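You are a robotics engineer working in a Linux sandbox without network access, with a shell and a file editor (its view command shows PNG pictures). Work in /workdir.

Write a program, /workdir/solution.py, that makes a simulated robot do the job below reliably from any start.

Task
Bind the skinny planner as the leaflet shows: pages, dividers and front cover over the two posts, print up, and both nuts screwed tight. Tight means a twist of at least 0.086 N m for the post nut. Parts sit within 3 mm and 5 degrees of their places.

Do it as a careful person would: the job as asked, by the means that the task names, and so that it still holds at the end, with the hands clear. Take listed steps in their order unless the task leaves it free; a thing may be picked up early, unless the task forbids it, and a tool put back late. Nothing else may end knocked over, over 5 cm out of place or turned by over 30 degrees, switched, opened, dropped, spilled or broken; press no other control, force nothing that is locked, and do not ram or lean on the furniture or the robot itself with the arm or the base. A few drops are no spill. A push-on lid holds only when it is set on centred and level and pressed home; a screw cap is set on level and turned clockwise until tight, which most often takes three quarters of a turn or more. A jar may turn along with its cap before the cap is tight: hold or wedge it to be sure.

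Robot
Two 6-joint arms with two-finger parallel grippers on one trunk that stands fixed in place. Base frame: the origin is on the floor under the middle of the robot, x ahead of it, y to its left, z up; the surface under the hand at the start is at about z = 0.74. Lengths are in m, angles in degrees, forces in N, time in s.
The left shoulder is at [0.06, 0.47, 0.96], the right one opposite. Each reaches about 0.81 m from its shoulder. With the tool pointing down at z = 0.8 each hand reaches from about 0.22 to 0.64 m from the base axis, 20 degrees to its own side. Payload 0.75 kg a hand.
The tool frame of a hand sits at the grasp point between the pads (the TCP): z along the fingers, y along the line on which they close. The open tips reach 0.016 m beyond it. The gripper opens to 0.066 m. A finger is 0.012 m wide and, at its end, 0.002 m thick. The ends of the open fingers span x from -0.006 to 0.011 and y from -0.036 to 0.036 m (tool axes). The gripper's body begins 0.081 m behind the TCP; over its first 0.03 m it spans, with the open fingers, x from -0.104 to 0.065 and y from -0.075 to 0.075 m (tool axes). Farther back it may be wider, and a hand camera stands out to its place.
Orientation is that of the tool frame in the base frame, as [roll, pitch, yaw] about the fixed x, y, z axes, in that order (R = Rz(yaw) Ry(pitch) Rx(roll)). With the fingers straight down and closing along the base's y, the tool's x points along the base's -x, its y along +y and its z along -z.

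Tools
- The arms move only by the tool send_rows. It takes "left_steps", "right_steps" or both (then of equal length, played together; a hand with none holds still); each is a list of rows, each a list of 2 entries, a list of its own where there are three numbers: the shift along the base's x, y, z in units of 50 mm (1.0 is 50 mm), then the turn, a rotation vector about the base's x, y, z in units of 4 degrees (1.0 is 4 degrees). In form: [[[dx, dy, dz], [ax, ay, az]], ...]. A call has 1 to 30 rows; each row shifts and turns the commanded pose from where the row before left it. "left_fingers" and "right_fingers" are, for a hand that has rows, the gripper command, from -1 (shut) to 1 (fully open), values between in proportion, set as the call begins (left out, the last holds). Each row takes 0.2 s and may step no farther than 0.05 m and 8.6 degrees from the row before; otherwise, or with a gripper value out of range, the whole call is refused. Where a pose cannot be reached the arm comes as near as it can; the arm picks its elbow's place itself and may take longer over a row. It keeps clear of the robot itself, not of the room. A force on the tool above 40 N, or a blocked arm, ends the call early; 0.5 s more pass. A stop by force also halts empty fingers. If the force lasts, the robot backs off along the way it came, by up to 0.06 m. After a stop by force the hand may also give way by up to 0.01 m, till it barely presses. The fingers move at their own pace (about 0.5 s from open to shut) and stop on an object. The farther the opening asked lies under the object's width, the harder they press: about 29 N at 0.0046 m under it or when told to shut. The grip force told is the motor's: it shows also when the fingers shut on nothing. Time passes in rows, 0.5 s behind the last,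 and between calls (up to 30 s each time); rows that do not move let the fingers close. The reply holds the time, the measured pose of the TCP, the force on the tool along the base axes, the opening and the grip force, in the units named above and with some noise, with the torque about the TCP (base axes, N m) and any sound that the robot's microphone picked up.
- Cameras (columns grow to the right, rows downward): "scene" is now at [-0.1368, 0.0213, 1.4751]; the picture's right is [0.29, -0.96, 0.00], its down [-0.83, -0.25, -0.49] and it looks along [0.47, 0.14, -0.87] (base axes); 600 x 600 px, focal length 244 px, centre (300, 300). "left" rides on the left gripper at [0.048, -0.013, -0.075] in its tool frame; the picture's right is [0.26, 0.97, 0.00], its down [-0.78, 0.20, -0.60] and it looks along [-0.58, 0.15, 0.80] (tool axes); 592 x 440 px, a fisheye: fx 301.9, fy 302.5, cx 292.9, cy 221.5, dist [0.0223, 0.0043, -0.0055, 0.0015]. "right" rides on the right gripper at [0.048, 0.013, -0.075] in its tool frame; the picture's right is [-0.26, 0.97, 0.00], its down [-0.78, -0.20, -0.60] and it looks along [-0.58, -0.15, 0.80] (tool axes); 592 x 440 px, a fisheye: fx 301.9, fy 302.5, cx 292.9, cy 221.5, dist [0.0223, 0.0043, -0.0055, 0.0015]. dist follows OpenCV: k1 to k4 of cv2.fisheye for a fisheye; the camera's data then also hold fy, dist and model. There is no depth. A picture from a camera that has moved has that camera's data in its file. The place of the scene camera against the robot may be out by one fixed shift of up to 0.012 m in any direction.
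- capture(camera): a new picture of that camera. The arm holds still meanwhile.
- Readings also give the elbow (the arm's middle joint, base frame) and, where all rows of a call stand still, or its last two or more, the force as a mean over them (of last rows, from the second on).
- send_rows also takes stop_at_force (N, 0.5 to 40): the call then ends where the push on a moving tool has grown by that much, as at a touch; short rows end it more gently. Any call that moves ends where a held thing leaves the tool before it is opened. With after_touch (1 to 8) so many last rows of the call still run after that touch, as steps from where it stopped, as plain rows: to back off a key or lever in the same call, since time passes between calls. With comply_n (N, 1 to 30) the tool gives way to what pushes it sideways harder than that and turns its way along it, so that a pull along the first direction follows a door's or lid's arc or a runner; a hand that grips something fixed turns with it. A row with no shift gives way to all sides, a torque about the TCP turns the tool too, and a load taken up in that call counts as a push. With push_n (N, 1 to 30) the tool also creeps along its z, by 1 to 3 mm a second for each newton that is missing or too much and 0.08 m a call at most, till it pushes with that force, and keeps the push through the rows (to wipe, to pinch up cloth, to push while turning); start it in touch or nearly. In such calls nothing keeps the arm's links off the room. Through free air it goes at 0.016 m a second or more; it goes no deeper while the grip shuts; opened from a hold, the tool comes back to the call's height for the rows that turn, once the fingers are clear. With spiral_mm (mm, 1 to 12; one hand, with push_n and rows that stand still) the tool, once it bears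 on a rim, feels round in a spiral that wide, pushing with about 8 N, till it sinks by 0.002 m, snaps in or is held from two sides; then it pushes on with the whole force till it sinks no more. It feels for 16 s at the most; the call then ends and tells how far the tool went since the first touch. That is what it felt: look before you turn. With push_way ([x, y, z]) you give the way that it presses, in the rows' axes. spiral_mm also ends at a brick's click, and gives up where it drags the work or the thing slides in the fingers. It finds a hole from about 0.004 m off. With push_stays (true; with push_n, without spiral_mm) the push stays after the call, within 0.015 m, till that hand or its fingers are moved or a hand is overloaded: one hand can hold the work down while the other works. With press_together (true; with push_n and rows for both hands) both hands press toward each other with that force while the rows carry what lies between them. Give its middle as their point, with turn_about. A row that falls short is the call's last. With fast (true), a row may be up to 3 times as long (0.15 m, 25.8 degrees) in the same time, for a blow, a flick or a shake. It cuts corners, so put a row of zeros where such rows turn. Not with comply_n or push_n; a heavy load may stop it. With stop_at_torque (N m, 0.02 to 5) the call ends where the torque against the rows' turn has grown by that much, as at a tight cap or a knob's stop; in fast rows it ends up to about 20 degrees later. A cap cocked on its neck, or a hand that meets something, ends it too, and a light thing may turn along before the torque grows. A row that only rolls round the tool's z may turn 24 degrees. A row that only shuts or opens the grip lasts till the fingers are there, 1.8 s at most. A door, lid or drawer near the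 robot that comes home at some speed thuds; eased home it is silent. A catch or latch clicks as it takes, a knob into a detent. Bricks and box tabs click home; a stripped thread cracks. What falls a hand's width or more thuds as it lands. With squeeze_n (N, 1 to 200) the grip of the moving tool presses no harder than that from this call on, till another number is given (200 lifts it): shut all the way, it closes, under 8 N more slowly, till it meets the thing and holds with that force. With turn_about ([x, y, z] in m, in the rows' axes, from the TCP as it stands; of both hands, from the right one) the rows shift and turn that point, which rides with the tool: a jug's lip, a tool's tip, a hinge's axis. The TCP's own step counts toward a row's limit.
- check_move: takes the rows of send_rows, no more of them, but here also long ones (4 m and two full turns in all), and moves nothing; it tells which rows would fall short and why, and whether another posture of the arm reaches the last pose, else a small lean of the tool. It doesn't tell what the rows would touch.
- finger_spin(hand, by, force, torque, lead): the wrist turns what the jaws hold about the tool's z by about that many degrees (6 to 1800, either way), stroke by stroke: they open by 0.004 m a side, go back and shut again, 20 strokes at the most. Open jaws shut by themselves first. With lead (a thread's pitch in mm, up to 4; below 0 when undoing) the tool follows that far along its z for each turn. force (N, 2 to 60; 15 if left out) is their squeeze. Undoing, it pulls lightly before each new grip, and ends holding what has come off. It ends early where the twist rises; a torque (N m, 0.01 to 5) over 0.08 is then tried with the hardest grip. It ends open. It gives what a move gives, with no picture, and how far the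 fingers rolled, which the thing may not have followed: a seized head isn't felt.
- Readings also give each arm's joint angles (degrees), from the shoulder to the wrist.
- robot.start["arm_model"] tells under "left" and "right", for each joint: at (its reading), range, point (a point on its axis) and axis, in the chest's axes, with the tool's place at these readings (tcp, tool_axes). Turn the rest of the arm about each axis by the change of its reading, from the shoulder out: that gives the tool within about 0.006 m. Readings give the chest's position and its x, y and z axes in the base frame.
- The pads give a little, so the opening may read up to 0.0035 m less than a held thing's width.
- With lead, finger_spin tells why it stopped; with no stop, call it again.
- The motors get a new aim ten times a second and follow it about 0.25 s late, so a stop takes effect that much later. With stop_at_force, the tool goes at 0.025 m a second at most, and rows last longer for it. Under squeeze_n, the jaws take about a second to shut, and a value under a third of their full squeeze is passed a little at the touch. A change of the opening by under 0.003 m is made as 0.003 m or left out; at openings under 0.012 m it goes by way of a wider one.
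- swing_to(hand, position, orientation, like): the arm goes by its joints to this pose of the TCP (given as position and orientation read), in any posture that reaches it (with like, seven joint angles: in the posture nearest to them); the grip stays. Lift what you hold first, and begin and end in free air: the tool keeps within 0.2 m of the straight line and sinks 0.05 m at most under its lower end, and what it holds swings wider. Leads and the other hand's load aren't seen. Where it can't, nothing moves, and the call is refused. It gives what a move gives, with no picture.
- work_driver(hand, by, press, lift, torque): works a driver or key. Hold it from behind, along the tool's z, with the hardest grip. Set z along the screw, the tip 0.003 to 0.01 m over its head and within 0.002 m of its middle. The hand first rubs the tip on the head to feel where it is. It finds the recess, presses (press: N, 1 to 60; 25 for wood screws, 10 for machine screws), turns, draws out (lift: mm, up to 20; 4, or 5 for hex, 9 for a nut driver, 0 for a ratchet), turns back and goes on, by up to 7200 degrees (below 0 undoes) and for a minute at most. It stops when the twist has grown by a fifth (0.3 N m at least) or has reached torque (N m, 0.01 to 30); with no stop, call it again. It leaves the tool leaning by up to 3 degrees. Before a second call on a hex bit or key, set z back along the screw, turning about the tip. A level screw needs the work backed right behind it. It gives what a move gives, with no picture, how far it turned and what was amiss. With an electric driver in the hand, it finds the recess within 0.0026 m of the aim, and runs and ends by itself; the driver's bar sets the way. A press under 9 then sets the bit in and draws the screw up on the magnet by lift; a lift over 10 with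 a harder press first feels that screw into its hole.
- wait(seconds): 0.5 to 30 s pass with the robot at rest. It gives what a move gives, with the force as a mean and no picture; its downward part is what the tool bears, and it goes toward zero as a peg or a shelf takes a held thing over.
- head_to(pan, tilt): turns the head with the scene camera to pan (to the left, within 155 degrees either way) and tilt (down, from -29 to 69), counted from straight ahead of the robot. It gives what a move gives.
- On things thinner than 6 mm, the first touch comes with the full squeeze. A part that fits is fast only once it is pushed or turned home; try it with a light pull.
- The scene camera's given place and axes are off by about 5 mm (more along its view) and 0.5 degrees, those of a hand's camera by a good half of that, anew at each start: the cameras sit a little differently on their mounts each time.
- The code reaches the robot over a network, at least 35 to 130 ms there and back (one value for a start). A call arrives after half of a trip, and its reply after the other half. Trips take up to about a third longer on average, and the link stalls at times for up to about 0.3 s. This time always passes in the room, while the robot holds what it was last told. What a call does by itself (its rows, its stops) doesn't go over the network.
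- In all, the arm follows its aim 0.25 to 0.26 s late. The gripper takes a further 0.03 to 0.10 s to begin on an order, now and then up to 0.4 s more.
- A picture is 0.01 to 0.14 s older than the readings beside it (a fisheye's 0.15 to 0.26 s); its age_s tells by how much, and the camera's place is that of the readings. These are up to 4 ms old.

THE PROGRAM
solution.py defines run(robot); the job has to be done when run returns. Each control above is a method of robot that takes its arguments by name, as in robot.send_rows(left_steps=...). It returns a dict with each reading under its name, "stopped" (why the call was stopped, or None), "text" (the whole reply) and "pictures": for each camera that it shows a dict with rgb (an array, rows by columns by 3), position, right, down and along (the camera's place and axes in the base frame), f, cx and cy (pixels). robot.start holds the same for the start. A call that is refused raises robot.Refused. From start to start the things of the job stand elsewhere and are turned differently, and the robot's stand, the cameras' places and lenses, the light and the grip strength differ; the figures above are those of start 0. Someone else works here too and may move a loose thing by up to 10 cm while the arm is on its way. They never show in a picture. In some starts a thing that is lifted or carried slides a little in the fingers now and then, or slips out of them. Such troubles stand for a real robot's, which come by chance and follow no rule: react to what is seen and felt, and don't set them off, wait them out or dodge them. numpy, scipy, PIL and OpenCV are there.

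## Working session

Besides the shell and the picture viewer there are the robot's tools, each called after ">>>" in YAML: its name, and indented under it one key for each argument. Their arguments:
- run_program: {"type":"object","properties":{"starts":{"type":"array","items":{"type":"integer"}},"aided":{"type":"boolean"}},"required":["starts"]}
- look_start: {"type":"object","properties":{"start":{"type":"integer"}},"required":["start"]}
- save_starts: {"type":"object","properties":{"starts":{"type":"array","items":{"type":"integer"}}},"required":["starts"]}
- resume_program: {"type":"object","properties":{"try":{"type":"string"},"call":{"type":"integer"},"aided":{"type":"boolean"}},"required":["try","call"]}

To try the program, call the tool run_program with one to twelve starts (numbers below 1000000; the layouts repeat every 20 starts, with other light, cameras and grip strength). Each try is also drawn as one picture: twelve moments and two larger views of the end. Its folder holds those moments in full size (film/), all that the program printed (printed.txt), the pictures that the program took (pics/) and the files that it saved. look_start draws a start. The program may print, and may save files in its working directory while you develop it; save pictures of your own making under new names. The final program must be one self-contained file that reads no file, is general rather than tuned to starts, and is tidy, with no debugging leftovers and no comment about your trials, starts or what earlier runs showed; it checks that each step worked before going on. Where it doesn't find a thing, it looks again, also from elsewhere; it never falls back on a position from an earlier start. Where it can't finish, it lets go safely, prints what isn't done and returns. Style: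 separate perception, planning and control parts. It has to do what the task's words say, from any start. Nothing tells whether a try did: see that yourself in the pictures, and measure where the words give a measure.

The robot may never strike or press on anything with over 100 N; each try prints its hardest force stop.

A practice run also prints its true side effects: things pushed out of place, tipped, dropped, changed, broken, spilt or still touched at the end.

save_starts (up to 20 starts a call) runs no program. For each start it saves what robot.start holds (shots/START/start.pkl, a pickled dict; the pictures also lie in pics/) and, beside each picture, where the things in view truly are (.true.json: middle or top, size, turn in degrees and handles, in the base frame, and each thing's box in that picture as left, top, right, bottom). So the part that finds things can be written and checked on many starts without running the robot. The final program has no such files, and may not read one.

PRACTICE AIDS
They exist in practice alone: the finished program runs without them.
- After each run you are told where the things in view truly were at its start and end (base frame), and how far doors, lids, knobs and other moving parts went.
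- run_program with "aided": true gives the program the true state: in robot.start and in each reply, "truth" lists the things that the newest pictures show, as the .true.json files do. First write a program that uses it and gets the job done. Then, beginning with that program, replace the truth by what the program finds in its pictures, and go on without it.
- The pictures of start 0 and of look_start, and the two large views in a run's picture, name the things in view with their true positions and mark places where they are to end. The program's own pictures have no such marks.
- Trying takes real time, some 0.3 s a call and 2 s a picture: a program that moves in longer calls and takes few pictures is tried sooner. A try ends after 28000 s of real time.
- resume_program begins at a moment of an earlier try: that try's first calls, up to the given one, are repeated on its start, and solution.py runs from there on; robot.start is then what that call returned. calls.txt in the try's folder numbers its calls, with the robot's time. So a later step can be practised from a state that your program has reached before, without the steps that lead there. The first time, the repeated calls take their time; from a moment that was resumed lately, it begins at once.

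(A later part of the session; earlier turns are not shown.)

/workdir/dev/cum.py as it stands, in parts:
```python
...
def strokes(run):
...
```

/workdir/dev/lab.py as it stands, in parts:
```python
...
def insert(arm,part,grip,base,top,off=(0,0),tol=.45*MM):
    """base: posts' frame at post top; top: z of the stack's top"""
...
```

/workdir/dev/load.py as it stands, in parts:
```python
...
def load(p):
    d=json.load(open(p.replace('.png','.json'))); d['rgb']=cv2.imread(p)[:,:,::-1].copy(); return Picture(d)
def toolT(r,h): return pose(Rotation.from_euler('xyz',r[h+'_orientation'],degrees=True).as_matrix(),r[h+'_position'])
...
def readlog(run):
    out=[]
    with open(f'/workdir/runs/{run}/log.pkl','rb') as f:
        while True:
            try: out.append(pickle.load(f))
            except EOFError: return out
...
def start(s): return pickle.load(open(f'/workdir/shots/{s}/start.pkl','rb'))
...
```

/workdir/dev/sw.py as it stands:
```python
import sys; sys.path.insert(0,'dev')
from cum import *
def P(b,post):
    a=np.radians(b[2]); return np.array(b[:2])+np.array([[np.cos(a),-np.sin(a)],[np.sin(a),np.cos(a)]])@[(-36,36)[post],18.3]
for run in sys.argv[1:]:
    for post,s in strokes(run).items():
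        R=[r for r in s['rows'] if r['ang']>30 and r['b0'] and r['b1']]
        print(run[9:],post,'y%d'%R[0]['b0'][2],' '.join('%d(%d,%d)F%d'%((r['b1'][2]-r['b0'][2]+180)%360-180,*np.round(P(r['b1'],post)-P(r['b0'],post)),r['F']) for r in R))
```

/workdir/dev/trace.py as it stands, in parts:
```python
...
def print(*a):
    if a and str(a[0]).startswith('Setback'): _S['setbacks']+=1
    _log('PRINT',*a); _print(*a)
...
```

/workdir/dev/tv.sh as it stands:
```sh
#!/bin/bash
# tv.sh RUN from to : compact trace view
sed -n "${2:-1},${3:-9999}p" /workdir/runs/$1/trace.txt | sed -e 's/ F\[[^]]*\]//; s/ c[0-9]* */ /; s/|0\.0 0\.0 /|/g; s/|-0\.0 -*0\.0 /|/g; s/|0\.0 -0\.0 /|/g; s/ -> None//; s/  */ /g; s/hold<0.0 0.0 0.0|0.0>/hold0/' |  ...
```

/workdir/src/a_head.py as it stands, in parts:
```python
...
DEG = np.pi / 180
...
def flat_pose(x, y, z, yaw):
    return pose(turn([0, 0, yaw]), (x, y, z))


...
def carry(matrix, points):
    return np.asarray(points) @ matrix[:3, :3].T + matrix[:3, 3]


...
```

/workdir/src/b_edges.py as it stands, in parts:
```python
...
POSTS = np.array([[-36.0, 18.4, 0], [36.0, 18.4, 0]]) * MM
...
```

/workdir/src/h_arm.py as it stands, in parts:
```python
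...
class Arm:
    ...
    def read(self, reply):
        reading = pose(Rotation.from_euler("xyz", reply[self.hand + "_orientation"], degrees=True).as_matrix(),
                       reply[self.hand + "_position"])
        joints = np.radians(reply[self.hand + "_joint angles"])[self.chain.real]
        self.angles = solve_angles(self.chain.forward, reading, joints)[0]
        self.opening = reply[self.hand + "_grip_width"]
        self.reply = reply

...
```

```bash
cd /workdir && cat dev/cum.py; cat dev/load.py; python dev/sw.py runs/022_start20[235] runs/022_start7 runs/022_start9 runs/022_start217 runs/022_start318 runs/021_start318 runs/021_start6 runs/021_start8
```

```text
"""cum.py RUN... : true cumulative nut angle past 2160 per B stroke, with force, torque, swing"""
import sys,re,numpy as np
def strokes(run):
    L=open('/workdir/runs/%s/trace.txt'%run).read().split('\n'); post=None; bb=None; S={}; pend=0; rows=[]
    for l in L:
        b=' '.join(l.split()[3:])
        m=re.match(r'> fit_nut (\d)',b)
        if m: post=int(m.group(1))
        m=re.search(r'= turn_nut (-?\d+)/(\d+) t(\S+) p(\d+) (\w+) left (-?\d+)(.*)',b)
        if m:
            if m.group(4)=='10' and m.group(2)=='270': S[post]=dict(cum=0,rel=None,pend=0,rows=[],first=True)
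            s=S[post]; s['pend']+=int(m.group(1))
            F=re.findall(r'F\[\S+ \S+ (\S+)\] T(\S+)',m.group(7))
            s['rows'].append(dict(turn=int(m.group(1)),ang=int(m.group(2)),t=float(m.group(3)),p=int(m.group(4)),stop=m.group(5),L=int(m.group(6)),F0=float(F[0][0]) if F else 0,F=float(F[-1][0]) if F else 0,T=float(F[-1][1]) if F else 0,cum=None,b0=bb,b1=None))
        if b.startswith('TRUE'):
            m=re.search(r'backcove\((-?\d+),(-?\d+),\d+\|(-?\d+)',b)
            if m: bb=tuple(map(int,m.groups()))
            if post in S and S[post]['rows'] and m:
                s=S[post]; r=s['rows'][-1]
                if r['b1'] is None: r['b1']=bb
                a=np.radians(bb[2]); R=np.array([[np.cos(a),-np.sin(a)],[np.sin(a),np.cos(a)]]); P=np.array(bb[:2])+R@[(-36,36)[post],18.3]
                for x,y,z,w in re.findall(r'postnut\((-?\d+),(-?\d+),(\d+)\|(-?\d+)',b):
                    if np.hypot(int(x)-P[0],int(y)-P[1])<6 and r['cum'] is None:
                        rel=int(w)-bb[2]
                        if s['rel'] is None: s['cum']=s['pend']
                        else:
                            d=s['rel']-rel; e=s['pend']-(0 if r['b0'] is None else 0); s['cum']+=e+20-((e+20-d)%360)
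                        s['rel']=rel; s['pend']=0; r['cum']=s['cum']
    return S
if __name__=='__main__':
  ph={'pre':[],'mid':[],'end':[]}
  for run in sys.argv[1:]:
    for post,s in strokes(run).items():
        R=[r for r in s['rows'] if r['ang']==30]; C=[r['cum'] for r in R if r['cum'] is not None]
        if not C: continue
        print(run[9:],post,' '.join('?' if r['cum'] is None else str(r['cum']-2160) for r in R))
        for r in R:
            if r['cum'] is not None and r['stop']=='free': ph['pre' if r['cum']<2155 else 'end' if post==1 and r['cum']>max(C)-4 and r['cum']>2360 else 'mid'].append((r['T'],r['F']))
  for k,v in ph.items(): v=np.array(v); print(k,len(v),'T %.3f+-%.3f'%(v[:,0].mean(),v[:,0].std()),'F %.1f'%v[:,1].mean())
import json,glob,pickle,sys,os
for _f in sorted(glob.glob('/workdir/src/*.py')): exec(compile(open(_f).read(),_f,'exec'))
from scipy.optimize import least_squares
np.set_printoptions(precision=2,suppress=True,linewidth=200)
def load(p):
    d=json.load(open(p.replace('.png','.json'))); d['rgb']=cv2.imread(p)[:,:,::-1].copy(); return Picture(d)
def toolT(r,h): return pose(Rotation.from_euler('xyz',r[h+'_orientation'],degrees=True).as_matrix(),r[h+'_position'])
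def show(T): return '%s %s'%(np.round(T[:3,3]*1e3,1),np.round(Rotation.from_matrix(T[:3,:3]).as_euler('xyz',degrees=True),2))
def overlay(pic,T,M,im=None,k=2,col=(255,0,0)):
    if im is None: im=cv2.resize(pic.image.clip(0,255).astype(np.uint8),None,fx=k,fy=k,interpolation=cv2.INTER_CUBIC)
    for u in pic.project(carry(T,edge_points(M,T))): cv2.circle(im,tuple(np.round((u+.5)*k-.5).astype(int)),0,col,2)
    return im
def tile(ims,cols,out='/workdir/m.png'):
    h=max(i.shape[0] for i in ims); w=max(i.shape[1] for i in ims)
    W=np.zeros((h*((len(ims)+cols-1)//cols),w*cols,3),np.uint8)
    for k,i in enumerate(ims): W[(k//cols)*h:(k//cols)*h+i.shape[0],(k%cols)*w:(k%cols)*w+i.shape[1]]=i.clip(0,255)
    cv2.imwrite(out,W[:,:,::-1])
def rect(pic,T,xr,yr,res,z=0):
    X,Y=np.meshgrid(np.arange(xr[0],xr[1],res),np.arange(yr[1],yr[0],-res))
    return pic.sample(pic.project(carry(T,np.stack([X,Y,np.full_like(X,z)],-1)))).clip(0,255).astype(np.uint8)
def readlog(run):
    out=[]
    with open(f'/workdir/runs/{run}/log.pkl','rb') as f:
        while True:
            try: out.append(pickle.load(f))
            except EOFError: return out
NAMES={'back cover':'back cover','note pages':'note page block','teal divider':'teal tab divider','week pages':'week page block','orange divider':'orange tab divider','month pages':'month page block','front cover':'striped front cover'}
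def truth(s,cam='scene'): return json.load(open(f'/workdir/shots/{s}/pics/000_{cam}.true.json'))['things']
def start(s): return pickle.load(open(f'/workdir/shots/{s}/start.pkl','rb'))
def true_place(T,part):
    t=[t for t in T if t['name']==NAMES[part.name]]
    return flat_pose(*t[0]['centre'][:2],t[0]['foot_top_z'][0]+part.thickness,(t[0]['yaw']+90)*DEG) if t else None
def all_truth(s):
    T=[]
    for c in ('scene','left','right'):
        for t in truth(s,c):
            if not any(u['name']==t['name'] and np.hypot(*np.subtract(u['centre'],t['centre'])[:2])<.02 for u in T): T.append(t)
    return T
def told_mount(cam):
    s=1 if cam=='left' else -1
    return pose(nearest_rotation(np.array([[.26*s,.97,0],[-.78,.2*s,-.6],[-.58,.15*s,.8]]).T),[.048,-.013*s,-.075])
def captures(run):
    """(p index, camera, file, truth, opening, call)"""
    sys.path.insert(0,'/workdir/dev'); import mont
    L=readlog(run); P=mont.pics(run); p=0; w={'left':.066,'right':.066}; out=[]
    for i,(n,k,r) in enumerate(L):
        if isinstance(r,dict):
            for h in w: w[h]=r.get(h+'_grip_width',w[h])
        if n=='capture':
            p+=1; out.append((p,k['camera'],P[p],r.get('truth',[]),w.get(k['camera']),i))
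    return out
def load_hand(f,cam,w):
    pic=load(f)
    if cam!='scene': hide_fingers(pic,told_mount(cam),w)
    g=white_balance(load(os.path.dirname(f)+f"/000_{cam}.png")); pic.image*=g.astype(np.float32); pic.ceiling=255*g
    return pic
  File "/workdir/dev/sw.py", line 6, in <module>
    for post,s in strokes(run).items():
                  ~~~~~~~^^^^^
  File "/workdir/dev/cum.py", line 4, in strokes
    L=open('/workdir/runs/%s/trace.txt'%run).read().split('\n'); post=None; bb=None; S={}; pend=0; rows=[]
      ~~~~^^^^^^^^^^^^^^^^^^^^^^^^^^^^^^^^^^
FileNotFoundError: [Errno 2] No such file or directory: '/workdir/runs/runs/022_start202/trace.txt'
```

```bash
cd /workdir && python dev/sw.py 022_start202 022_start203 022_start205 022_start7 022_start9 022_start217 022_start318 022_start301 022_start210 022_start219 022_start200 021_start318 021_start6 021_start8; dev/tv.sh 022_start203 1 9999 260 | grep -n "MODE\|turn_nut\|face_nut\|TRUE back" | head -60
```

```text
202 0 y-75 -1(2,3)F9 -1(0,3)F7 -9(-3,8)F3 -10(2,7)F5 -19(-1,7)F5 -22(0,7)F5 -9(0,4)F5 -11(-2,8)F4
202 1 y170 -3(-5,5)F5 -2(-1,4)F2 -2(0,2)F4 -2(-1,2)F2 -3(-4,1)F2 0(0,2)F0 -2(-2,1)F0 -2(-2,4)F0
203 0 y-30 -1(-2,4)F5 0(-2,0)F4 -1(-1,2)F4 0(-2,1)F3 0(-2,0)F4 -1(-1,2)F3 0(-4,2)F2 -2(2,2)F2
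203 1 y-41 1(-2,1)F6 -2(1,1)F8 -7(0,1)F5 -5(0,2)F8 -5(2,2)F6 -10(1,3)F6 -3(1,3)F7 -5(-2,4)F9
205 0 y122 28(-2,2)F6 -3(-1,8)F4 -3(-3,8)F4 -2(-1,3)F8 -1(-2,2)F6 -2(-3,1)F2 -1(-3,2)F4 -2(-4,0)F5
205 1 y106 -4(-5,3)F6 -7(-1,5)F7 -8(-1,5)F6 -9(-3,5)F4 -7(-1,4)F4 -14(0,5)F3 -8(-2,2)F3 -22(-5,4)F4
7 0 y-10 0(-2,1)F7 -1(-2,3)F3 -1(-2,1)F2 -1(0,1)F4 0(-2,0)F2 -1(-1,3)F5 0(-3,0)F3 -2(-1,3)F2
7 1 y-26 0(-4,0)F7 -2(-2,1)F5 -1(-3,1)F5 -2(-3,3)F4 -21(-1,7)F5 -7(-3,5)F5 -5(-2,4)F5 -3(-6,3)F6
9 0 y-24 -1(-4,3)F6 -3(-1,5)F5 -5(-1,8)F4 -4(-1,5)F3 -7(0,8)F4 -4(-1,5)F3 -5(-2,7)F4 -4(-4,5)F3
9 1 y-65 -2(-7,3)F6 -19(-1,7)F6 -7(-3,6)F7 -10(-1,8)F5 -4(-3,6)F6 -1(-2,8)F5 -2(-2,6)F6 -2(-4,7)F3
217 0 y130 -1(-2,3)F9 -2(-1,3)F7 -2(-2,4)F8 -3(-3,5)F6 -1(-2,2)F6 -2(-4,4)F7 -2(-4,4)F5 -3(-5,7)F6
217 1 y85 -6(-6,4)F9 -5(-2,6)F5 -5(-2,5)F5 -11(-1,5)F6 -7(-3,4)F5 -12(-4,3)F6 -34(-4,6)F3 -12(-4,7)F5
318 0 y191 -3(-4,3)F6 -3(1,1)F3 -8(-1,2)F1 -7(-1,1)F1 -1(0,1)F5 -3(-1,1)F2 -6(-2,2)F5 -4(3,0)F5
318 1 y113 -2(-3,3)F4 0(-1,1)F6 -1(-1,1)F2 -9(1,3)F3 -2(0,2)F1 -1(1,0)F0 -4(-2,3)F3 -3(0,3)F4
301 0 y216 -2(-7,2)F8 -7(-5,2)F4 -4(-6,3)F7 -5(-8,5)F5 -3(-2,2)F5 -3(-5,4)F5 -6(-6,5)F6 -8(-8,4)F6
301 1 y134 -5(-7,1)F4 -3(-3,3)F3 -8(-4,4)F4 -6(-1,3)F4 -23(-5,4)F1 -68(-5,3)F0 -55(-1,3)F2 -19(-4,0)F2 -2(-1,0)F0
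210 0 y261 -5(-5,7)F8 -17(4,8)F7 -24(0,10)F8 -19(-1,8)F7 -19(0,7)F6 -4(0,7)F6 3(-5,4)F7 -1(-3,6)F9
210 1 y152 -8(1,7)F5 -15(-1,7)F4 -19(2,9)F3
219 0 y66 -2(-2,2)F7 -6(-2,6)F7 -5(-3,7)F7 -3(-5,6)F6 -2(-1,4)F5 -4(-1,5)F4 -4(-2,6)F5 -3(-4,5)F4
200 0 y70 -4(-1,4)F4 -4(2,4)F2 -2(2,2)F2 -7(3,5)F2 -4(2,4)F2 -5(3,3)F2 -2(0,-1)F0 -5(2,4)F5
200 1 y-9 0(-2,4)F6 -6(1,3)F4 -1(-1,2)F4 -11(2,4)F4 -4(0,4)F5 -4(2,0)F4 -1(2,2)F4 -8(0,2)F1
6 0 y-8 36(-45,19)F12 -8(2,2)F0 0(1,0)F0 -1(-1,1)F0 1(0,-1)F0 -1(0,2)F0 -1(1,1)F0 1(-1,-2)F0 -1(-3,4)F0 -11(2,4)F0 -12(5,3)F0 -11(3,3)F0 -6(1,2)F0
8 0 y172 57(-1,0)F18 -1(2,1)F0 1(-1,1)F0 1(2,2)F0 0(-2,0)F0 1(2,2)F0 -1(-1,-1)F0 4(3,5)F0 -19(-3,-2)F0 -7(1,-3)F0 -12(0,-2)F0 -65(-6,-2)F0
1: 1.2 p1 TRUE backcove(391,192,757|-32,t0) notepage(388,490,760|-1,t0) tealtab(412,-163,759|8,t0) weekpage(387,404,760|-1,t0) orantab(389,8,759|8,t0) montpage(390,576,760|-1,t0) strifron(395,-78,759|8,t0) postnut(294,419,751|248,t0) postnut(291,-93,751|188,t0) 
75: 162.7 p41 TRUE backcove(387,189,757|-32,t0) notepage(387,189,745|-32,t0)
137: 313.0 p58 TRUE backcove(385,191,757|-31,t0) notepage(385,191,745|-31,t0) tealtab(391,188,749|-31,t0) orantab(389,189,771|-31,t0)
186: 484.8 p70 TRUE backcove(382,192,757|-30,t0) tealtab(388,189,749|-30,t0) weekpage(383,192,753|-31,t0) orantab(388,190,757|-31,t0) strifron(381,192,771|-31,t1)
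207: 530.5 p73 = turn_nut 270/270 t0.060 p10 free left 1889 z788.5 w13.7 T0.11 -> z787.5 w13.7 F[-2.9 1.3 5.0] T0.17
209: 542.8 p74 TRUE backcove(379,196,757|-31,t0) notepage(379,196,745|-31,t0) tealtab(385,193,749|-30,t0) weekpage(379,195,753|-31,t0) orantab(384,193,757|-31,t0) montpage(379,195,761|-31,t0) strifron(379,195,765|-31,t0) postnut(357,230,776|75,t0)
212: 542.8 p74 MODE free
213: 549.0 p75 TRUE backcove(379,196,757|-31,t0) postnut(357,230,776|75,t0)
215: 552.8 p76 TRUE backcove(379,196,757|-31,t0) postnut(357,230,776|75,t0)
217: 552.8 p76 = face_nut nut in tool [2.4 1.1 7.3] z 788.0 planner <382.1 199.3 767.0|-30.6>
218: 560.6 p76 = turn_nut 21/22 t0.060 p0 free left 1867 z788.7 w13.7 T0.00 -> z788.5 w13.7 F[-2.1 1.1 -0.7] T0.14
220: 566.4 p77 TRUE backcove(379,196,757|-31,t0) postnut(358,230,776|54,t0)
222: 566.4 p77 = face_nut nut in tool [ 1.3 -1. 6.5] z 787.1 planner <381.4 199.3 767.0|-30.8>
223: 578.6 p77 = turn_nut 270/270 t0.060 p8 free left 1596 z787.3 w13.7 T-0.01 -> z786.4 w13.7 F[-4.9 2.0 4.8] T0.11
224: 586.7 p78 TRUE backcove(377,196,757|-31,t0) postnut(356,231,775|143,t0)
226: 586.7 p78 = face_nut nut in tool [ 2.6 -0.7 5.8] z 785.9 planner <380.2 200.1 767.0|-31.0>
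227: 600.2 p78 = turn_nut 270/270 t0.060 p8 free left 1326 z786.0 w13.7 T0.01 -> z785.2 w13.7 F[-1.6 0.1 4.4] T0.19
228: 608.3 p79 TRUE backcove(375,198,757|-32,t0) notepage(375,198,745|-32,t0) tealtab(381,195,749|-31,t0) weekpage(375,197,753|-32,t0) orantab(380,196,757|-32,t0) montpage(375,197,761|-32,t0) strifron(375,197,765|-32,t0) postnut(354,233,775|232,t0)
230: 608.3 p79 = face_nut nut in tool [0.3 0.2 6.8] z 786.4 planner <378.2 201.8 767.0|-31.5>
231: 617.5 p79 = turn_nut 270/270 t0.060 p8 free left 1057 z786.6 w13.7 T0.11 -> z785.9 w13.7 F[-5.1 4.1 3.6] T0.10
232: 625.8 p80 TRUE backcove(373,199,757|-32,t0) postnut(352,234,774|-39,t0)
234: 625.8 p80 = face_nut nut in tool [1.4 0.1 8.3] z 787.4 planner <375.7 202.5 767.0|-32.2>
235: 637.3 p80 = turn_nut 270/270 t0.060 p8 free left 786 z787.5 w13.7 T-0.04 -> z786.8 w13.7 F[-4.2 2.4 4.0] T0.08
236: 645.4 p81 TRUE backcove(371,199,757|-32,t0) notepage(371,200,745|-32,t0) tealtab(377,197,749|-32,t0) weekpage(371,199,753|-33,t0) orantab(376,197,757|-32,t0) montpage(371,199,761|-32,t0) strifron(371,199,765|-32,t0) postnut(350,234,773|50,t0)
238: 645.4 p81 = face_nut nut in tool [1.6 1.2 8.1] z 786.7 planner <373.7 203.3 767.0|-31.9>
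239: 655.4 p81 = turn_nut 270/270 t0.060 p8 free left 516 z786.8 w13.7 T0.04 -> z786.1 w13.7 F[-5.6 2.4 3.6] T0.08
240: 663.5 p82 TRUE backcove(369,201,757|-33,t0) orantab(374,199,757|-33,t0) postnut(349,236,773|140,t0)
241: 663.5 p83 TRUE backcove(369,201,757|-33,t0) postnut(349,236,773|140,t0)
243: 663.5 p83 = face_nut nut in tool [ 0.9 -1.1 9.2] z 787.3 planner <371.7 204.5 767.0|-32.5>
244: 674.4 p83 = turn_nut 270/270 t0.060 p8 free left 245 z787.3 w13.7 T0.03 -> z786.7 w13.7 F[1.0 -0.5 2.0] T-0.12
245: 682.4 p84 TRUE backcove(365,203,757|-33,t0) notepage(364,203,745|-33,t0) tealtab(370,200,749|-33,t0) weekpage(365,203,753|-33,t0) orantab(369,201,757|-33,t0) montpage(365,202,761|-33,t0) strifron(364,203,765|-33,t0) postnut(345,238,772|229,t0)
247: 682.4 p84 = face_nut nut in tool [ 0.8 2.7 10.1] z 787.6 planner <367.5 206.8 767.0|-32.7>
248: 692.7 p84 = turn_nut 155/156 t0.060 p8 free left 90 z788.0 w13.7 T0.09 -> z787.2 w13.7 F[-1.5 0.6 2.4] T0.05
249: 692.7 p84 MODE B
250: 698.9 p85 TRUE backcove(366,204,757|-35,t0) montpage(366,203,761|-36,t0) strifron(366,204,765|-36,t0) postnut(347,240,772|73,t0)
252: 702.7 p86 TRUE backcove(366,204,757|-35,t0) postnut(347,240,772|73,t0)
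253: 702.7 p87 TRUE backcove(366,204,757|-35,t0) postnut(347,240,772|73,t0)
255: 702.7 p87 = face_nut nut in tool [ 2.3 2. 10.8] z 788.0 planner <369.0 207.2 767.0|-35.5>
256: 718.3 p87 = turn_nut 30/30 t0.090 p15 free left 62 z782.7 w13.8 T0.03 -> z782.8 w13.7 F[0.1 -2.3 11.4] T0.08
257: 724.7 p88 TRUE backcove(365,204,757|-36,t0) notepage(365,204,745|-36,t0) tealtab(371,201,749|-36,t0) weekpage(365,204,753|-36,t0) orantab(370,201,757|-36,t0) postnut(347,241,772|48,t0)
259: 724.7 p88 = face_nut nut in tool [ 2.1 -1.4 10.9] z 788.0 planner <366.4 208.9 767.0|-35.4>
260: 741.2 p88 = turn_nut 30/30 t0.090 p15 free left 32 z782.7 w13.7 T0.06 -> z782.9 w13.7 F[-2.8 1.9 12.0] T0.18
261: 747.2 p89 TRUE backcove(365,204,757|-37,t0) postnut(347,240,772|20,t0)
263: 753.6 p90 TRUE backcove(365,204,757|-37,t0) postnut(347,240,772|20,t0)
265: 753.6 p90 = face_nut nut in tool [ 0. 0.7 10.8] z 787.9 planner <367.9 207.7 767.0|-36.6>
266: 768.1 p90 = turn_nut 27/30 t0.090 p15 STOP left 6 z782.6 w13.7 T-0.06 -> z782.7 w13.7 F[-0.3 0.8 1.8] T-0.23
267: 774.3 p91 TRUE backcove(365,203,757|-37,t0) strifron(365,201,765|-37,t0) postnut(347,239,772|-5,t0)
268: 774.3 p92 TRUE backcove(365,203,757|-37,t0) postnut(347,239,772|-5,t0)
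270: 780.8 p93 TRUE backcove(365,203,757|-37,t0) postnut(347,239,772|-5,t0)
271: 780.8 p94 TRUE backcove(365,203,757|-37,t0) postnut(347,239,772|-5,t0)
273: 780.8 p94 = face_nut nut in tool [-0.9 2.4 9.5] z 786.6 planner <368.2 205.6 767.0|-36.6>
274: 797.0 p94 = turn_nut 30/30 t0.090 p15 free left -24 z782.7 w13.5 T-0.04 -> z782.8 w13.5 F[3.4 -2.4 10.5] T0.16
275: 803.2 p95 TRUE backcove(362,201,757|-37,t0) notepage(363,201,745|-37,t0) tealtab(368,198,749|-36,t0) weekpage(363,200,753|-37,t0) orantab(367,198,757|-36,t0) montpage(361,201,761|-37,t0) strifron(361,201,765|-37,t0) postnut(345,238,772|-34,t0)
276: 803.2 p96 TRUE backcove(362,201,757|-37,t0) postnut(345,238,772|-34,t0)
278: 803.2 p96 = face_nut nut in tool [-0.7 -1. 9.9] z 786.9 planner <363.8 205.4 767.0|-36.3>
279: 818.6 p96 = turn_nut 30/30 t0.090 p15 free left -54 z782.9 w13.5 T0.02 -> z782.8 w13.5 F[-0.8 0.5 11.7] T0.16
280: 824.7 p97 TRUE backcove(363,201,757|-37,t0) postnut(345,237,772|-65,t0)
281: 824.7 p98 TRUE backcove(363,201,757|-37,t0) postnut(345,237,772|-65,t0)
283: 824.7 p98 = face_nut nut in tool [ 1.3 1.2 10.4] z 787.4 planner <364.3 204.9 767.0|-36.8>
284: 840.7 p98 = turn_nut 30/30 t0.120 p15 free left -84 z782.9 w13.7 T-0.01 -> z782.6 w13.7 F[-1.6 -0.1 11.5] T0.21
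```

```bash
cd /workdir && cat > dev/drift.py <<'EOF'
"""drift.py RUN... : per run-down stroke: tool shift in press and in stroke, post drift, implied eccentricity"""
exec(open('/workdir/dev/load.py').read())
def tr(r,name): 
    return [t for t in r.get('truth',[]) if t['name']==name]
def posts(t):
    T=flat_pose(*t['centre'][:2],0,(t['yaw']+90)*DEG); return carry(T,POSTS)[:,:2]*1e3,t['yaw']
for run in sys.argv[1:]:
    L=readlog(run); last=None; pend=None; print(run)
    for i,(n,k,r) in enumerate(L):
        if isinstance(r,str): continue
        if n=='capture' and tr(r,'back cover'):
            now=posts(tr(r,'back cover')[0])
            if pend is not None and last is not None:
                T0,Ts,T1,T2,F0,F1=pend
                j=np.argmin(np.linalg.norm(last[0]-Ts[:2,3]*1e3,axis=1)); d=now[0][j]-last[0][j]
                a,b,c=[(x[:2,3]-y[:2,3])*1e3 for x,y in ((Ts,T0),(T1,Ts),(T2,T1))]
                rest=d-a-b-c
                e=np.linalg.solve((T2-T0)[:2,:2],rest)
                print(' ',i,j,'shut',a.round(1),'press',b.round(1),'turn',c.round(1),'dz %.1f %.1f'%((T1-Ts)[2,3]*1e3,(T2-T1)[2,3]*1e3),'post',d.round(1),'e',e.round(1),'swing %.0f'%((now[1]-last[1]+180)%360-180),'F',F0,F1)
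            last=now; pend=None
        if n=='send_rows' and 'stop_at_torque' in k and abs(np.array(k['left_steps'])[:,1,2].sum()*4)>260 and not r['stopped']:
            P=[toolT(L[j][2],'left') for j in (i-4,i-2,i-1,i) if 'left_position' in L[j][2]]
            if len(P)==4: pend=(*P,L[i-1][2]['left_wrist_force'],r['left_wrist_force'])
EOF
python dev/drift.py 022_start203 022_start9 022_start217 022_start301 | cut -c1-200
```

```text
022_start203
  306 0 shut [-3.4  2.5] press [-0.4  0.4] turn [-1.1  1.4] dz 0.0 -1.0 post [-2.4  4.4] e [1.2 1.3] swing -1 F [-1.4, -0.8, 7.6] [-2.9, 1.3, 5.0]
  336 0 shut [ 0.5 -0.7] press [-0.1  0.2] turn [-0.2  1. ] dz -0.1 -0.8 post [-2.  0.] e [-1.3 -1. ] swing 0 F [-1.4, 0.5, 3.5] [-4.9, 2.0, 4.8]
  347 0 shut [ 0.4 -0.2] press [-0.4  0.9] turn [-1.8  0.1] dz -0.1 -0.8 post [-1.4  2.4] e [ 1.  -0.5] swing -1 F [0.2, -0.3, 2.9] [-1.6, 0.1, 4.4]
  358 0 shut [ 0.2 -0.1] press [-0.4  0.7] turn [-0.6  1.8] dz 0.0 -0.7 post [-2.  1.] e [-1.3 -0. ] swing 0 F [-2.6, 0.3, 4.1] [-5.1, 4.1, 3.6]
  369 0 shut [ 0.7 -0.9] press [-1.2  1.4] turn [-0.4 -0.4] dz -0.2 -0.7 post [-2.  0.] e [-0.5 -0.6] swing 0 F [-2.9, 2.8, 4.7] [-4.2, 2.4, 4.0]
  380 0 shut [ 0.4 -0.3] press [-0.7  0.4] turn [-2.   0.6] dz 0.0 -0.7 post [-1.4  2.4] e [ 1.3 -0.2] swing -1 F [0.6, -0.1, 3.9] [-5.6, 2.4, 3.6]
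  622 1 shut [-3.5  1.4] press [0. 0.] turn [-0.5  1. ] dz 0.0 -1.5 post [-1.  0.] e [0.  2.7] swing 0 F [1.8, -1.5, 6.3] [1.3, -0.6, 6.5]
  643 1 shut [ 0.4 -0.2] press [0.3 0.1] turn [-2.8 -0.7] dz -0.2 -1.4 post [0.7 0.6] e [2.  0.8] swing -2 F [-0.5, -0.8, 5.6] [1.5, -3.2, 8.3]
  654 1 shut [ 0.4 -0.5] press [0.1 0.2] turn [-1.6  1.1] dz -0.2 -1.5 post [0.4 1.3] e [1.  0.6] swing -7 F [-2.5, 1.4, 4.5] [-2.9, 2.7, 5.1]
  665 1 shut [ 0.1 -0.1] press [0.1 0.2] turn [-1.2  1.1] dz -0.2 -1.4 post [-0.5  1.8] e [0.6 0. ] swing -5 F [0.2, -1.1, 4.4] [2.9, -3.5, 8.7]
  696 1 shut [ 0.2 -0.1] press [-1.1  0.8] turn [-0.9  1.8] dz 0.0 -1.4 post [0.8 3.4] e [1.6 1. ] swing -10 F [-1.7, 0.3, 4.5] [-0.8, -0.6, 6.2]
  711 1 shut [ 0.2 -0.1] press [-0.7  0.6] turn [-3.   0.7] dz -0.1 -1.5 post [0.5 3.5] e [3.1 1.2] swing -3 F [0.4, -1.2, 5.2] [2.8, -2.4, 7.2]
022_start9
  313 0 shut [-3.5  2.2] press [-1.4  0.9] turn [-0.7  0.6] dz -0.1 -0.9 post [-5.  3.] e [-0.1  0.6] swing 0 F [-2.0, 0.3, 5.2] [-0.1, -0.9, 6.5]
  344 0 shut [ 0.7 -0.2] press [-0.8  0.2] turn [-2.3  1.9] dz -0.1 -0.8 post [-1.3  5.3] e [ 2.3 -1. ] swing -3 F [-1.0, 1.4, 3.9] [-3.8, 3.2, 5.0]
  358 0 shut [ 0.7 -0.2] press [-0.9  0.4] turn [-2.7  1.7] dz -0.1 -0.8 post [-1.1  7.9] e [ 4.1 -1.8] swing -5 F [-0.4, 0.6, 3.4] [-3.9, 3.2, 4.7]
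  374 0 shut [0.6 0.5] press [-0.5  0.5] turn [-1.8  1.9] dz 0.0 -1.0 post [-0.5  5.4] e [ 1.9 -0.5] swing -4 F [1.7, -2.6, 2.1] [-1.9, 0.9, 3.4]
  388 0 shut [0.4 0.1] press [-0.6  0.3] turn [-2.5  1.7] dz -0.1 -0.9 post [-0.5  8. ] e [ 4.2 -1.5] swing -7 F [0.1, 0.1, 2.8] [-3.7, 2.2, 4.4]
  416 0 shut [0.5 0.2] press [-1.1  0.7] turn [-1.8  1.3] dz -0.3 -0.8 post [-1.3  4.9] e [ 2.  -0.6] swing -4 F [0.6, -0.3, 1.4] [-2.1, 0.6, 3.1]
  628 1 shut [-2.2  0.9] press [-0.1  0.1] turn [-0.9  1.9] dz 0.0 -1.0 post [-6.9  2.9] e [-1.8 -1.9] swing -2 F [-1.7, 2.6, 5.8] [-3.3, 2.2, 6.0]
  649 1 shut [ 0.4 -0.1] press [-0.4  0.1] turn [-2.3  2.6] dz -0.2 -1.2 post [-1.1  7.3] e [ 3.  -1.7] swing -19 F [-1.8, 1.3, 3.8] [-4.1, 3.3, 6.8]
  677 1 shut [ 0.  -0.6] press [-0.5  0.4] turn [-2.3  1.7] dz -0.2 -0.8 post [-3.4  5.7] e [ 1.9 -2.3] swing -7 F [0.7, -0.1, 4.2] [-3.9, 3.3, 7.2]
  692 1 shut [ 0.4 -0.3] press [-0.5  0.4] turn [-2.1  2.6] dz -0.3 -0.5 post [-0.7  7.7] e [ 3.3 -1.6] swing -10 F [-2.6, 0.4, 4.7] [-3.6, 3.1, 5.3]
  720 1 shut [-0.4 -0.3] press [-1.1  0.6] turn [-1.9  1.8] dz -0.4 -0.6 post [-2.8  6.4] e [ 2.6 -1.7] swing -4 F [-0.4, -0.2, 2.1] [-5.3, 2.7, 6.5]
  734 1 shut [0.6 0.2] press [-1.   0.7] turn [-2.9  1.9] dz -0.3 -0.8 post [-1.7  7.9] e [ 3.5 -1.5] swing -1 F [-3.0, 1.4, 2.9] [-2.6, 1.5, 5.4]
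022_start217
  368 0 shut [-2.2  1.6] press [-0.2  0.1] turn [-3.3  0.6] dz 0.0 -0.8 post [-1.7  2.8] e [2.4 1.5] swing -1 F [-3.1, 4.1, 7.3] [-7.4, 7.2, 9.4]
  476 0 shut [ 0.3 -0.1] press [-0.2  0.2] turn [-3.3  0.7] dz -0.2 -0.5 post [-4.3  4.5] e [ 1.1 -2.5] swing -2 F [-2.1, 2.3, 6.6] [-5.5, 3.9, 5.8]
  733 1 shut [-3.2  1.9] press [0. 0.] turn [-4.8  1.3] dz 0.0 -0.7 post [-6.   4.4] e [1.6 0.5] swing -6 F [5.1, -4.6, 8.3] [0.2, -0.2, 9.9]
  767 1 shut [ 0.  -0.3] press [-0.5  0.5] turn [-1.5  1.8] dz -0.2 -0.7 post [-1.5  4.5] e [ 1.6 -0.9] swing -5 F [-0.1, 0.7, 4.6] [-4.2, 2.8, 5.5]
  798 1 shut [ 0.2 -0.2] press [-0.8  1. ] turn [-1.2  0.6] dz 0.2 -1.4 post [-3.1  4.3] e [ 1. -2.] swing -7 F [-2.2, 1.3, 3.1] [-1.3, 0.7, 5.7]
022_start301
  445 0 shut [-3.3  1. ] press [-0.3  0.1] turn [-4.6 -0.3] dz -0.1 -1.3 post [-6.8  1.6] e [1.  0.5] swing -2 F [-3.9, 2.2, 6.7] [-3.9, 2.1, 8.4]
  845 1 shut [-3.4  1.4] press [-0.5  0.2] turn [-3.8  2.5] dz -0.2 -1.3 post [-6.7  1.3] e [-1.5  1.5] swing -5 F [0.5, -0.5, 4.4] [-6.4, 1.8, 4.8]
```

```bash
cd /workdir && python - <<'EOF'
exec(open('/workdir/dev/load.py').read())
L=readlog('022_start203')
for n,k,r in L[::-1]:
    if n=='capture' and any(t['name']=='post nut' for t in r.get('truth',[])):
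        for t in r['truth']:
            if t['name'] in('post nut','striped front cover','back cover'): print(t)
        break
EOF
python dev/cum.py 022_start203 022_start202 022_start205 022_start7 022_start9 022_start217 022_start318
for s in 203 7 9; do grep -o "postnut([0-9]*,[0-9]*,77[0-9]\|left -\?[0-9]* z" runs/022_start$s/trace.txt | sed 's/postnut([0-9]*,[0-9]*,77//; s/left /\nL/; s/ z/:/' | tr -d '\n' | sed 's/L/ L/g' | cut -c1-900; echo; done
```

```text
{'name': 'back cover', 'centre': [0.431, 0.26, 0.757], 'size': [0.056, 0.117, 0.035], 'yaw': 126.0, 'tilt': 0, 'foot_top_z': [0.74, 0.775]}
{'name': 'striped front cover', 'centre': [0.432, 0.26, 0.765], 'size': [0.056, 0.117, 0.003], 'yaw': 126.0, 'tilt': 0, 'foot_top_z': [0.764, 0.767]}
{'name': 'post nut', 'centre': [0.471, 0.266, 0.772], 'size': [0.015, 0.015, 0.01], 'yaw': 23.0, 'tilt': 0, 'foot_top_z': [0.767, 0.777]}
{'name': 'post nut', 'centre': [0.412, 0.224, 0.772], 'size': [0.015, 0.015, 0.01], 'yaw': -124.0, 'tilt': 0, 'foot_top_z': [0.767, 0.777]}
203 0 -68 -41 -16 13 44 73 102 131
203 1 -65 -38 -13 17 46 56 82 109 139 168 196 224 246 266 277 277 278 276 277 277 277 277
202 0 -65 -36 -6 23 48 73 100 128 157
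202 1 -52 -21 11 23 52 78 109 137 166 196 224 251 273 274 273 274 274 274 273 272
205 0 -97 -69 -47 -19 8 36 67 96
205 1 -77 -48 -21 2 28 52 80 109 139 169 199 228 258 258 280 280 279 279 280 280 279 279
7 0 -59 -29 0 30 59 88 117 145
7 1 -55 -26 2 31 60 88 118 147 177 206 236 260 260 260 260 261 260 260 260 260 261
9 0 -77 -46 -17 11 39 66 91 117
9 1 -66 -38 -10 13 41 69 98 128 157 187 216 241 265 266 266 265 266 266 266 265 264
217 0 -54 -25 4 33 62 91 120 150
217 1 -70 -40 -11 18 48 75 104 131 155 181 209 237 238 266 277 276 277 277 276 277 277 277
318 0 -69 -41 -14 11 40 67 91 118 146
318 1 -63 -39 -11 18 45 74 104 134 164 192 222 251 278 277 277 278 278 278 278 276 278
pre 37 T 0.150+-0.058 F 9.1
mid 106 T 0.162+-0.065 F 8.9
end 45 T 0.228+-0.077 F 11.1
 L1889:666 L1867:6 L1596:5 L1326:5 L1057:4 L786:3 L516:33 L245:2 L90:222 L62:2 L32:22 L6:2222 L-24:22 L-54:22 L-84:222 L-113:22 L-144:222222 L1890:26262626 L1622:25 L1354:25 L1092:24242424 L828:2323 L564:232323 L305:222222 L92:2222 L67:2222 L41:22 L16:22222 L-7:222 L-33:22 L-61:22 L-73:2222 L-97:222 L-123:222 L-151:222 L-178:22 L-206:2 L-229:22 L-260:22 L-291:22 L-320:2 L-349:222 L-374:22 L-401:2 L-429:22 L-443:1122 L-465:222222222

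 L1889:66666 L1868:66 L1598:55 L1330:55 L1060:44 L791:33 L520:33 L250:22 L89:2222 L61:22 L32:22 L2:22 L-26:2222 L-54:2 L-83:2222 L-112:22 L-139:22222 L1890:262626262626 L1620:2525 L1353:25 L1084:24242424 L816:23232323 L568:232323 L305:2222 L89:22222222 L62:222222 L33:2222 L5:22 L-22:22 L-50:22 L-78:2222 L-106:22 L-133:22 L-162:22222222 L-189:222222 L-218:2222 L-246:22 L-273:22 L-300:222222 L-327:222222 L-348:2222 L-379:222222 L-410:2222 L-443:22 L-474:2222 L-504:2222222222

 L1890:666 L1868:6 L1597:55 L1330:555 L1064:44 L797:4444 L534:333 L268:22 L89:222 L64:2 L35:22 L6:2 L-22:2 L-50:2 L-81:222 L-110:22 L-139:2 L1890:26161626 L1620:252525252525 L1370:2525 L1107:2424241424 L846:2424 L580:232323132323 L311:2222 L89:2222222 L61:22 L33:2 L3:2 L-24:22 L-52:22 L-80:2 L-110:222 L-141:22 L-170:222 L-200:2 L-227:2 L-255:2 L-280:2 L-309:2 L-335:22222 L-350:2222 L-380:22 L-409:222 L-437:222 L-464:2122 L-481:212222
```

```bash
cd /workdir && cat > dev/stops.py <<'EOF'
import sys; sys.path.insert(0,'dev')
from cum import *
for run in sys.argv[1:]:
    for post,s in strokes(run).items():
        R=[r for r in s['rows'] if r['ang']<=60 and r['p']>0]
        if not R: continue
        print(run[9:],post,' '.join('%s%s%s/%d'%('?' if r['cum'] is None else r['cum']-2160, {.09:'a',.12:'b',.15:'c'}.get(r['t'],'_'),'!%d'%r['turn'] if r['stop']=='STOP' else '',r['F0']*0+r['T']*100) for r in R))
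EOF
python dev/stops.py 022_start203 022_start202 022_start205 022_start7 022_start9 022_start217 022_start318 022_start301 022_start200 022_start219 022_start210; python - <<'EOF'
exec(open('/workdir/dev/load.py').read())
s=start(0); print([ (j['at'],j['range']) for j in s['arm_model']['left']['joints']] if 'joints' in s['arm_model']['left'] else s['arm_model']['left'])
for r in (203,202,205,7,9,217,318):
    L=readlog('022_start%d'%r); print(r,max(x[2].get('left_gripper_force',0) for x in L if isinstance(x[2],dict)),end='; ')
EOF
```

```text
203 0 -68a/8 -41a/18 -16a!27/-23 13a/16 44a/16 73b/21 102c/18 131_/9
203 1 -65a/17 -38a/13 -13a/12 17a/19 46a/20 56a/9 82b/22 109c/24 139_/27 168_/14 196_/25 224_/19 246b!23/-18 266_/14 277_/16 277_/12 278b/23 276_/19 277_/11 277_/20 277b!16/-28 277c!22/-16
202 0 -65a/14 -36a/10 -6a/10 23a/5 48a/5 73a/7 100b/17 128c/17 157_/13
202 1 -52a/18 -21a!28/-5 11a/13 23a!12/-6 52a/8 78a/13 109b/12 137c/21 166_/23 196_/13 224_/14 251_/28 273b!25/-28 274_/25 273b!21/-20 274_/35 274_/28 274_/14 273b!6/-10 272c!3/-33
205 0 -97a/26 -69a/10 -47a/18 -19a/24 8a/21 36b/18 67c/16 96_/5
205 1 -77a/10 -48a/16 -21a/21 2a/18 28a/17 52a/8 80b/21 109c/0 139_/6 169_/21 199_/12 228_/22 258b/13 258_/19 280_/32 280_/30 279b/17 279_/13 280_/19 280_/33 279b!14/-12 279c/23
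7 0 -59a/20 -29a/25 0a/11 30a/20 59a/25 88b/27 117c/28 145_/22
7 1 -55a/23 -26a/19 2a/14 31a/21 60a/28 88b/16 118c/18 147_/18 177_/17 206_/23 236_/16 260b/27 260_/23 260_/31 260_/42 261b!22/-18 260_/36 260_/34 260_/21 260b!30/3 261c/35
9 0 -77a/15 -46a/14 -17a/7 11a/10 39a/11 66b/7 91c/12 117_/11
9 1 -66a/5 -38a/19 -10a/6 13a/20 41a/17 69b/16 98c/23 128_/8 157_/12 187_/20 216_/19 241b/25 265_/16 266_/19 266_/19 265b!15/-31 266_/19 266_/19 266_/13 265b!27/-26 264c!17/-32
217 0 -54a/17 -25a/24 4a/24 33a/20 62a/19 91b/28 120c/23 150_/22
217 1 -70a/17 -40a/21 -11a/16 18a/19 48a/21 75a/10 104b/24 131c/3 155_/15 181_/6 209_/14 237_/19 238b/23 266_/16 277_/14 276_/25 277b!15/-18 277_/16 276_/11 277_/18 277b!6/-16 277c/35
318 0 -69a/17 -41a/13 -14a/10 11a/3 40a/7 67a/11 91b/10 118c/2 146_/13
318 1 -63a/4 -39a/8 -11a/11 18a/10 45a/21 74b/14 104c/16 134_/11 164_/16 192_/24 222_/18 251b/21 278_/26 277_/28 277_/18 278b/27 278_/20 278_/28 278_/19 276b!13/-21 278c/18
301 0 -64a/20 -36a/18 -8a/11 17a/14 45a/14 74a/10 101b/15 129c/13 158_/13
301 1 -64a/12 -34a/9 -2a/10 28a/7 57a/13 86b/28 116c/5 123_/7 152_/12 180_/16 209_/11 237b/30 266_/11 281_/28 282_/38 ?b!3/-17
200 0 -70a/17 -42a/15 -12a/11 7a/18 14a/22 41a/1 70b/22 100c/6 131_/14
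200 1 -59a/17 -57a/0 -29a/20 -4a/14 -4a/0 16a!24/-22 41a/0 41a/17 41b/0 69c/16 97_/12 126_/23 154_/12 183_/7 212b/27 241_/14 240_/28 263_/7 ?b/1
219 0 -54a/18 -27a/22 3a/9 32a/20 60a/19 89b/18 119c/11 146_/13
210 0 -52a/25 -25a/28 5a/21 33a/25 63a/25 92b/20 121c/14 152_/25
{'at': [24.43, 10.55, 0.0, 88.57, -0.02, 82.09, 24.25], 'range': [[-175.0, 175.0], [-104.0, 70.0], [0.0, 0.0], [2.0, 178.0], [-175.0, 175.0], [-105.0, 126.0], [-175.0, 175.0]], 'point': [[0.06, 0.47, -0.048], [0.06, 0.47, 0.0], [0.06, 0.47, 0.0], [0.1633, 0.4231, 0.284], [0.3431, 0.3414, 0.2523], [0.433, 0.3006, 0.2365], [0.431, 0.3015, 0.1318]], 'axis': [[0.0, 0.0, -1.0], [0.4136, 0.9105, 0.0], [0.0, 0.0, 0.0], [0.4136, 0.9105, 0.0], [-0.899, 0.4084, 0.1585], [0.4136, 0.9104, 0.0003], [0.019, -0.009, 0.9998]], 'slides': [False, False, False, False, False, False, False], 'tcp': [0.4293, 0.3024, 0.0368], 'tool_axes': [[-0.9998, 0.0022, 0.0182], [0.0024, 1.0, 0.0089], [-0.0182, 0.009, -0.9998]]}
203 33.7; 202 34.0; 205 33.8; 7 25.9; 9 24.8; 217 33.7; 318 24.9; 
```

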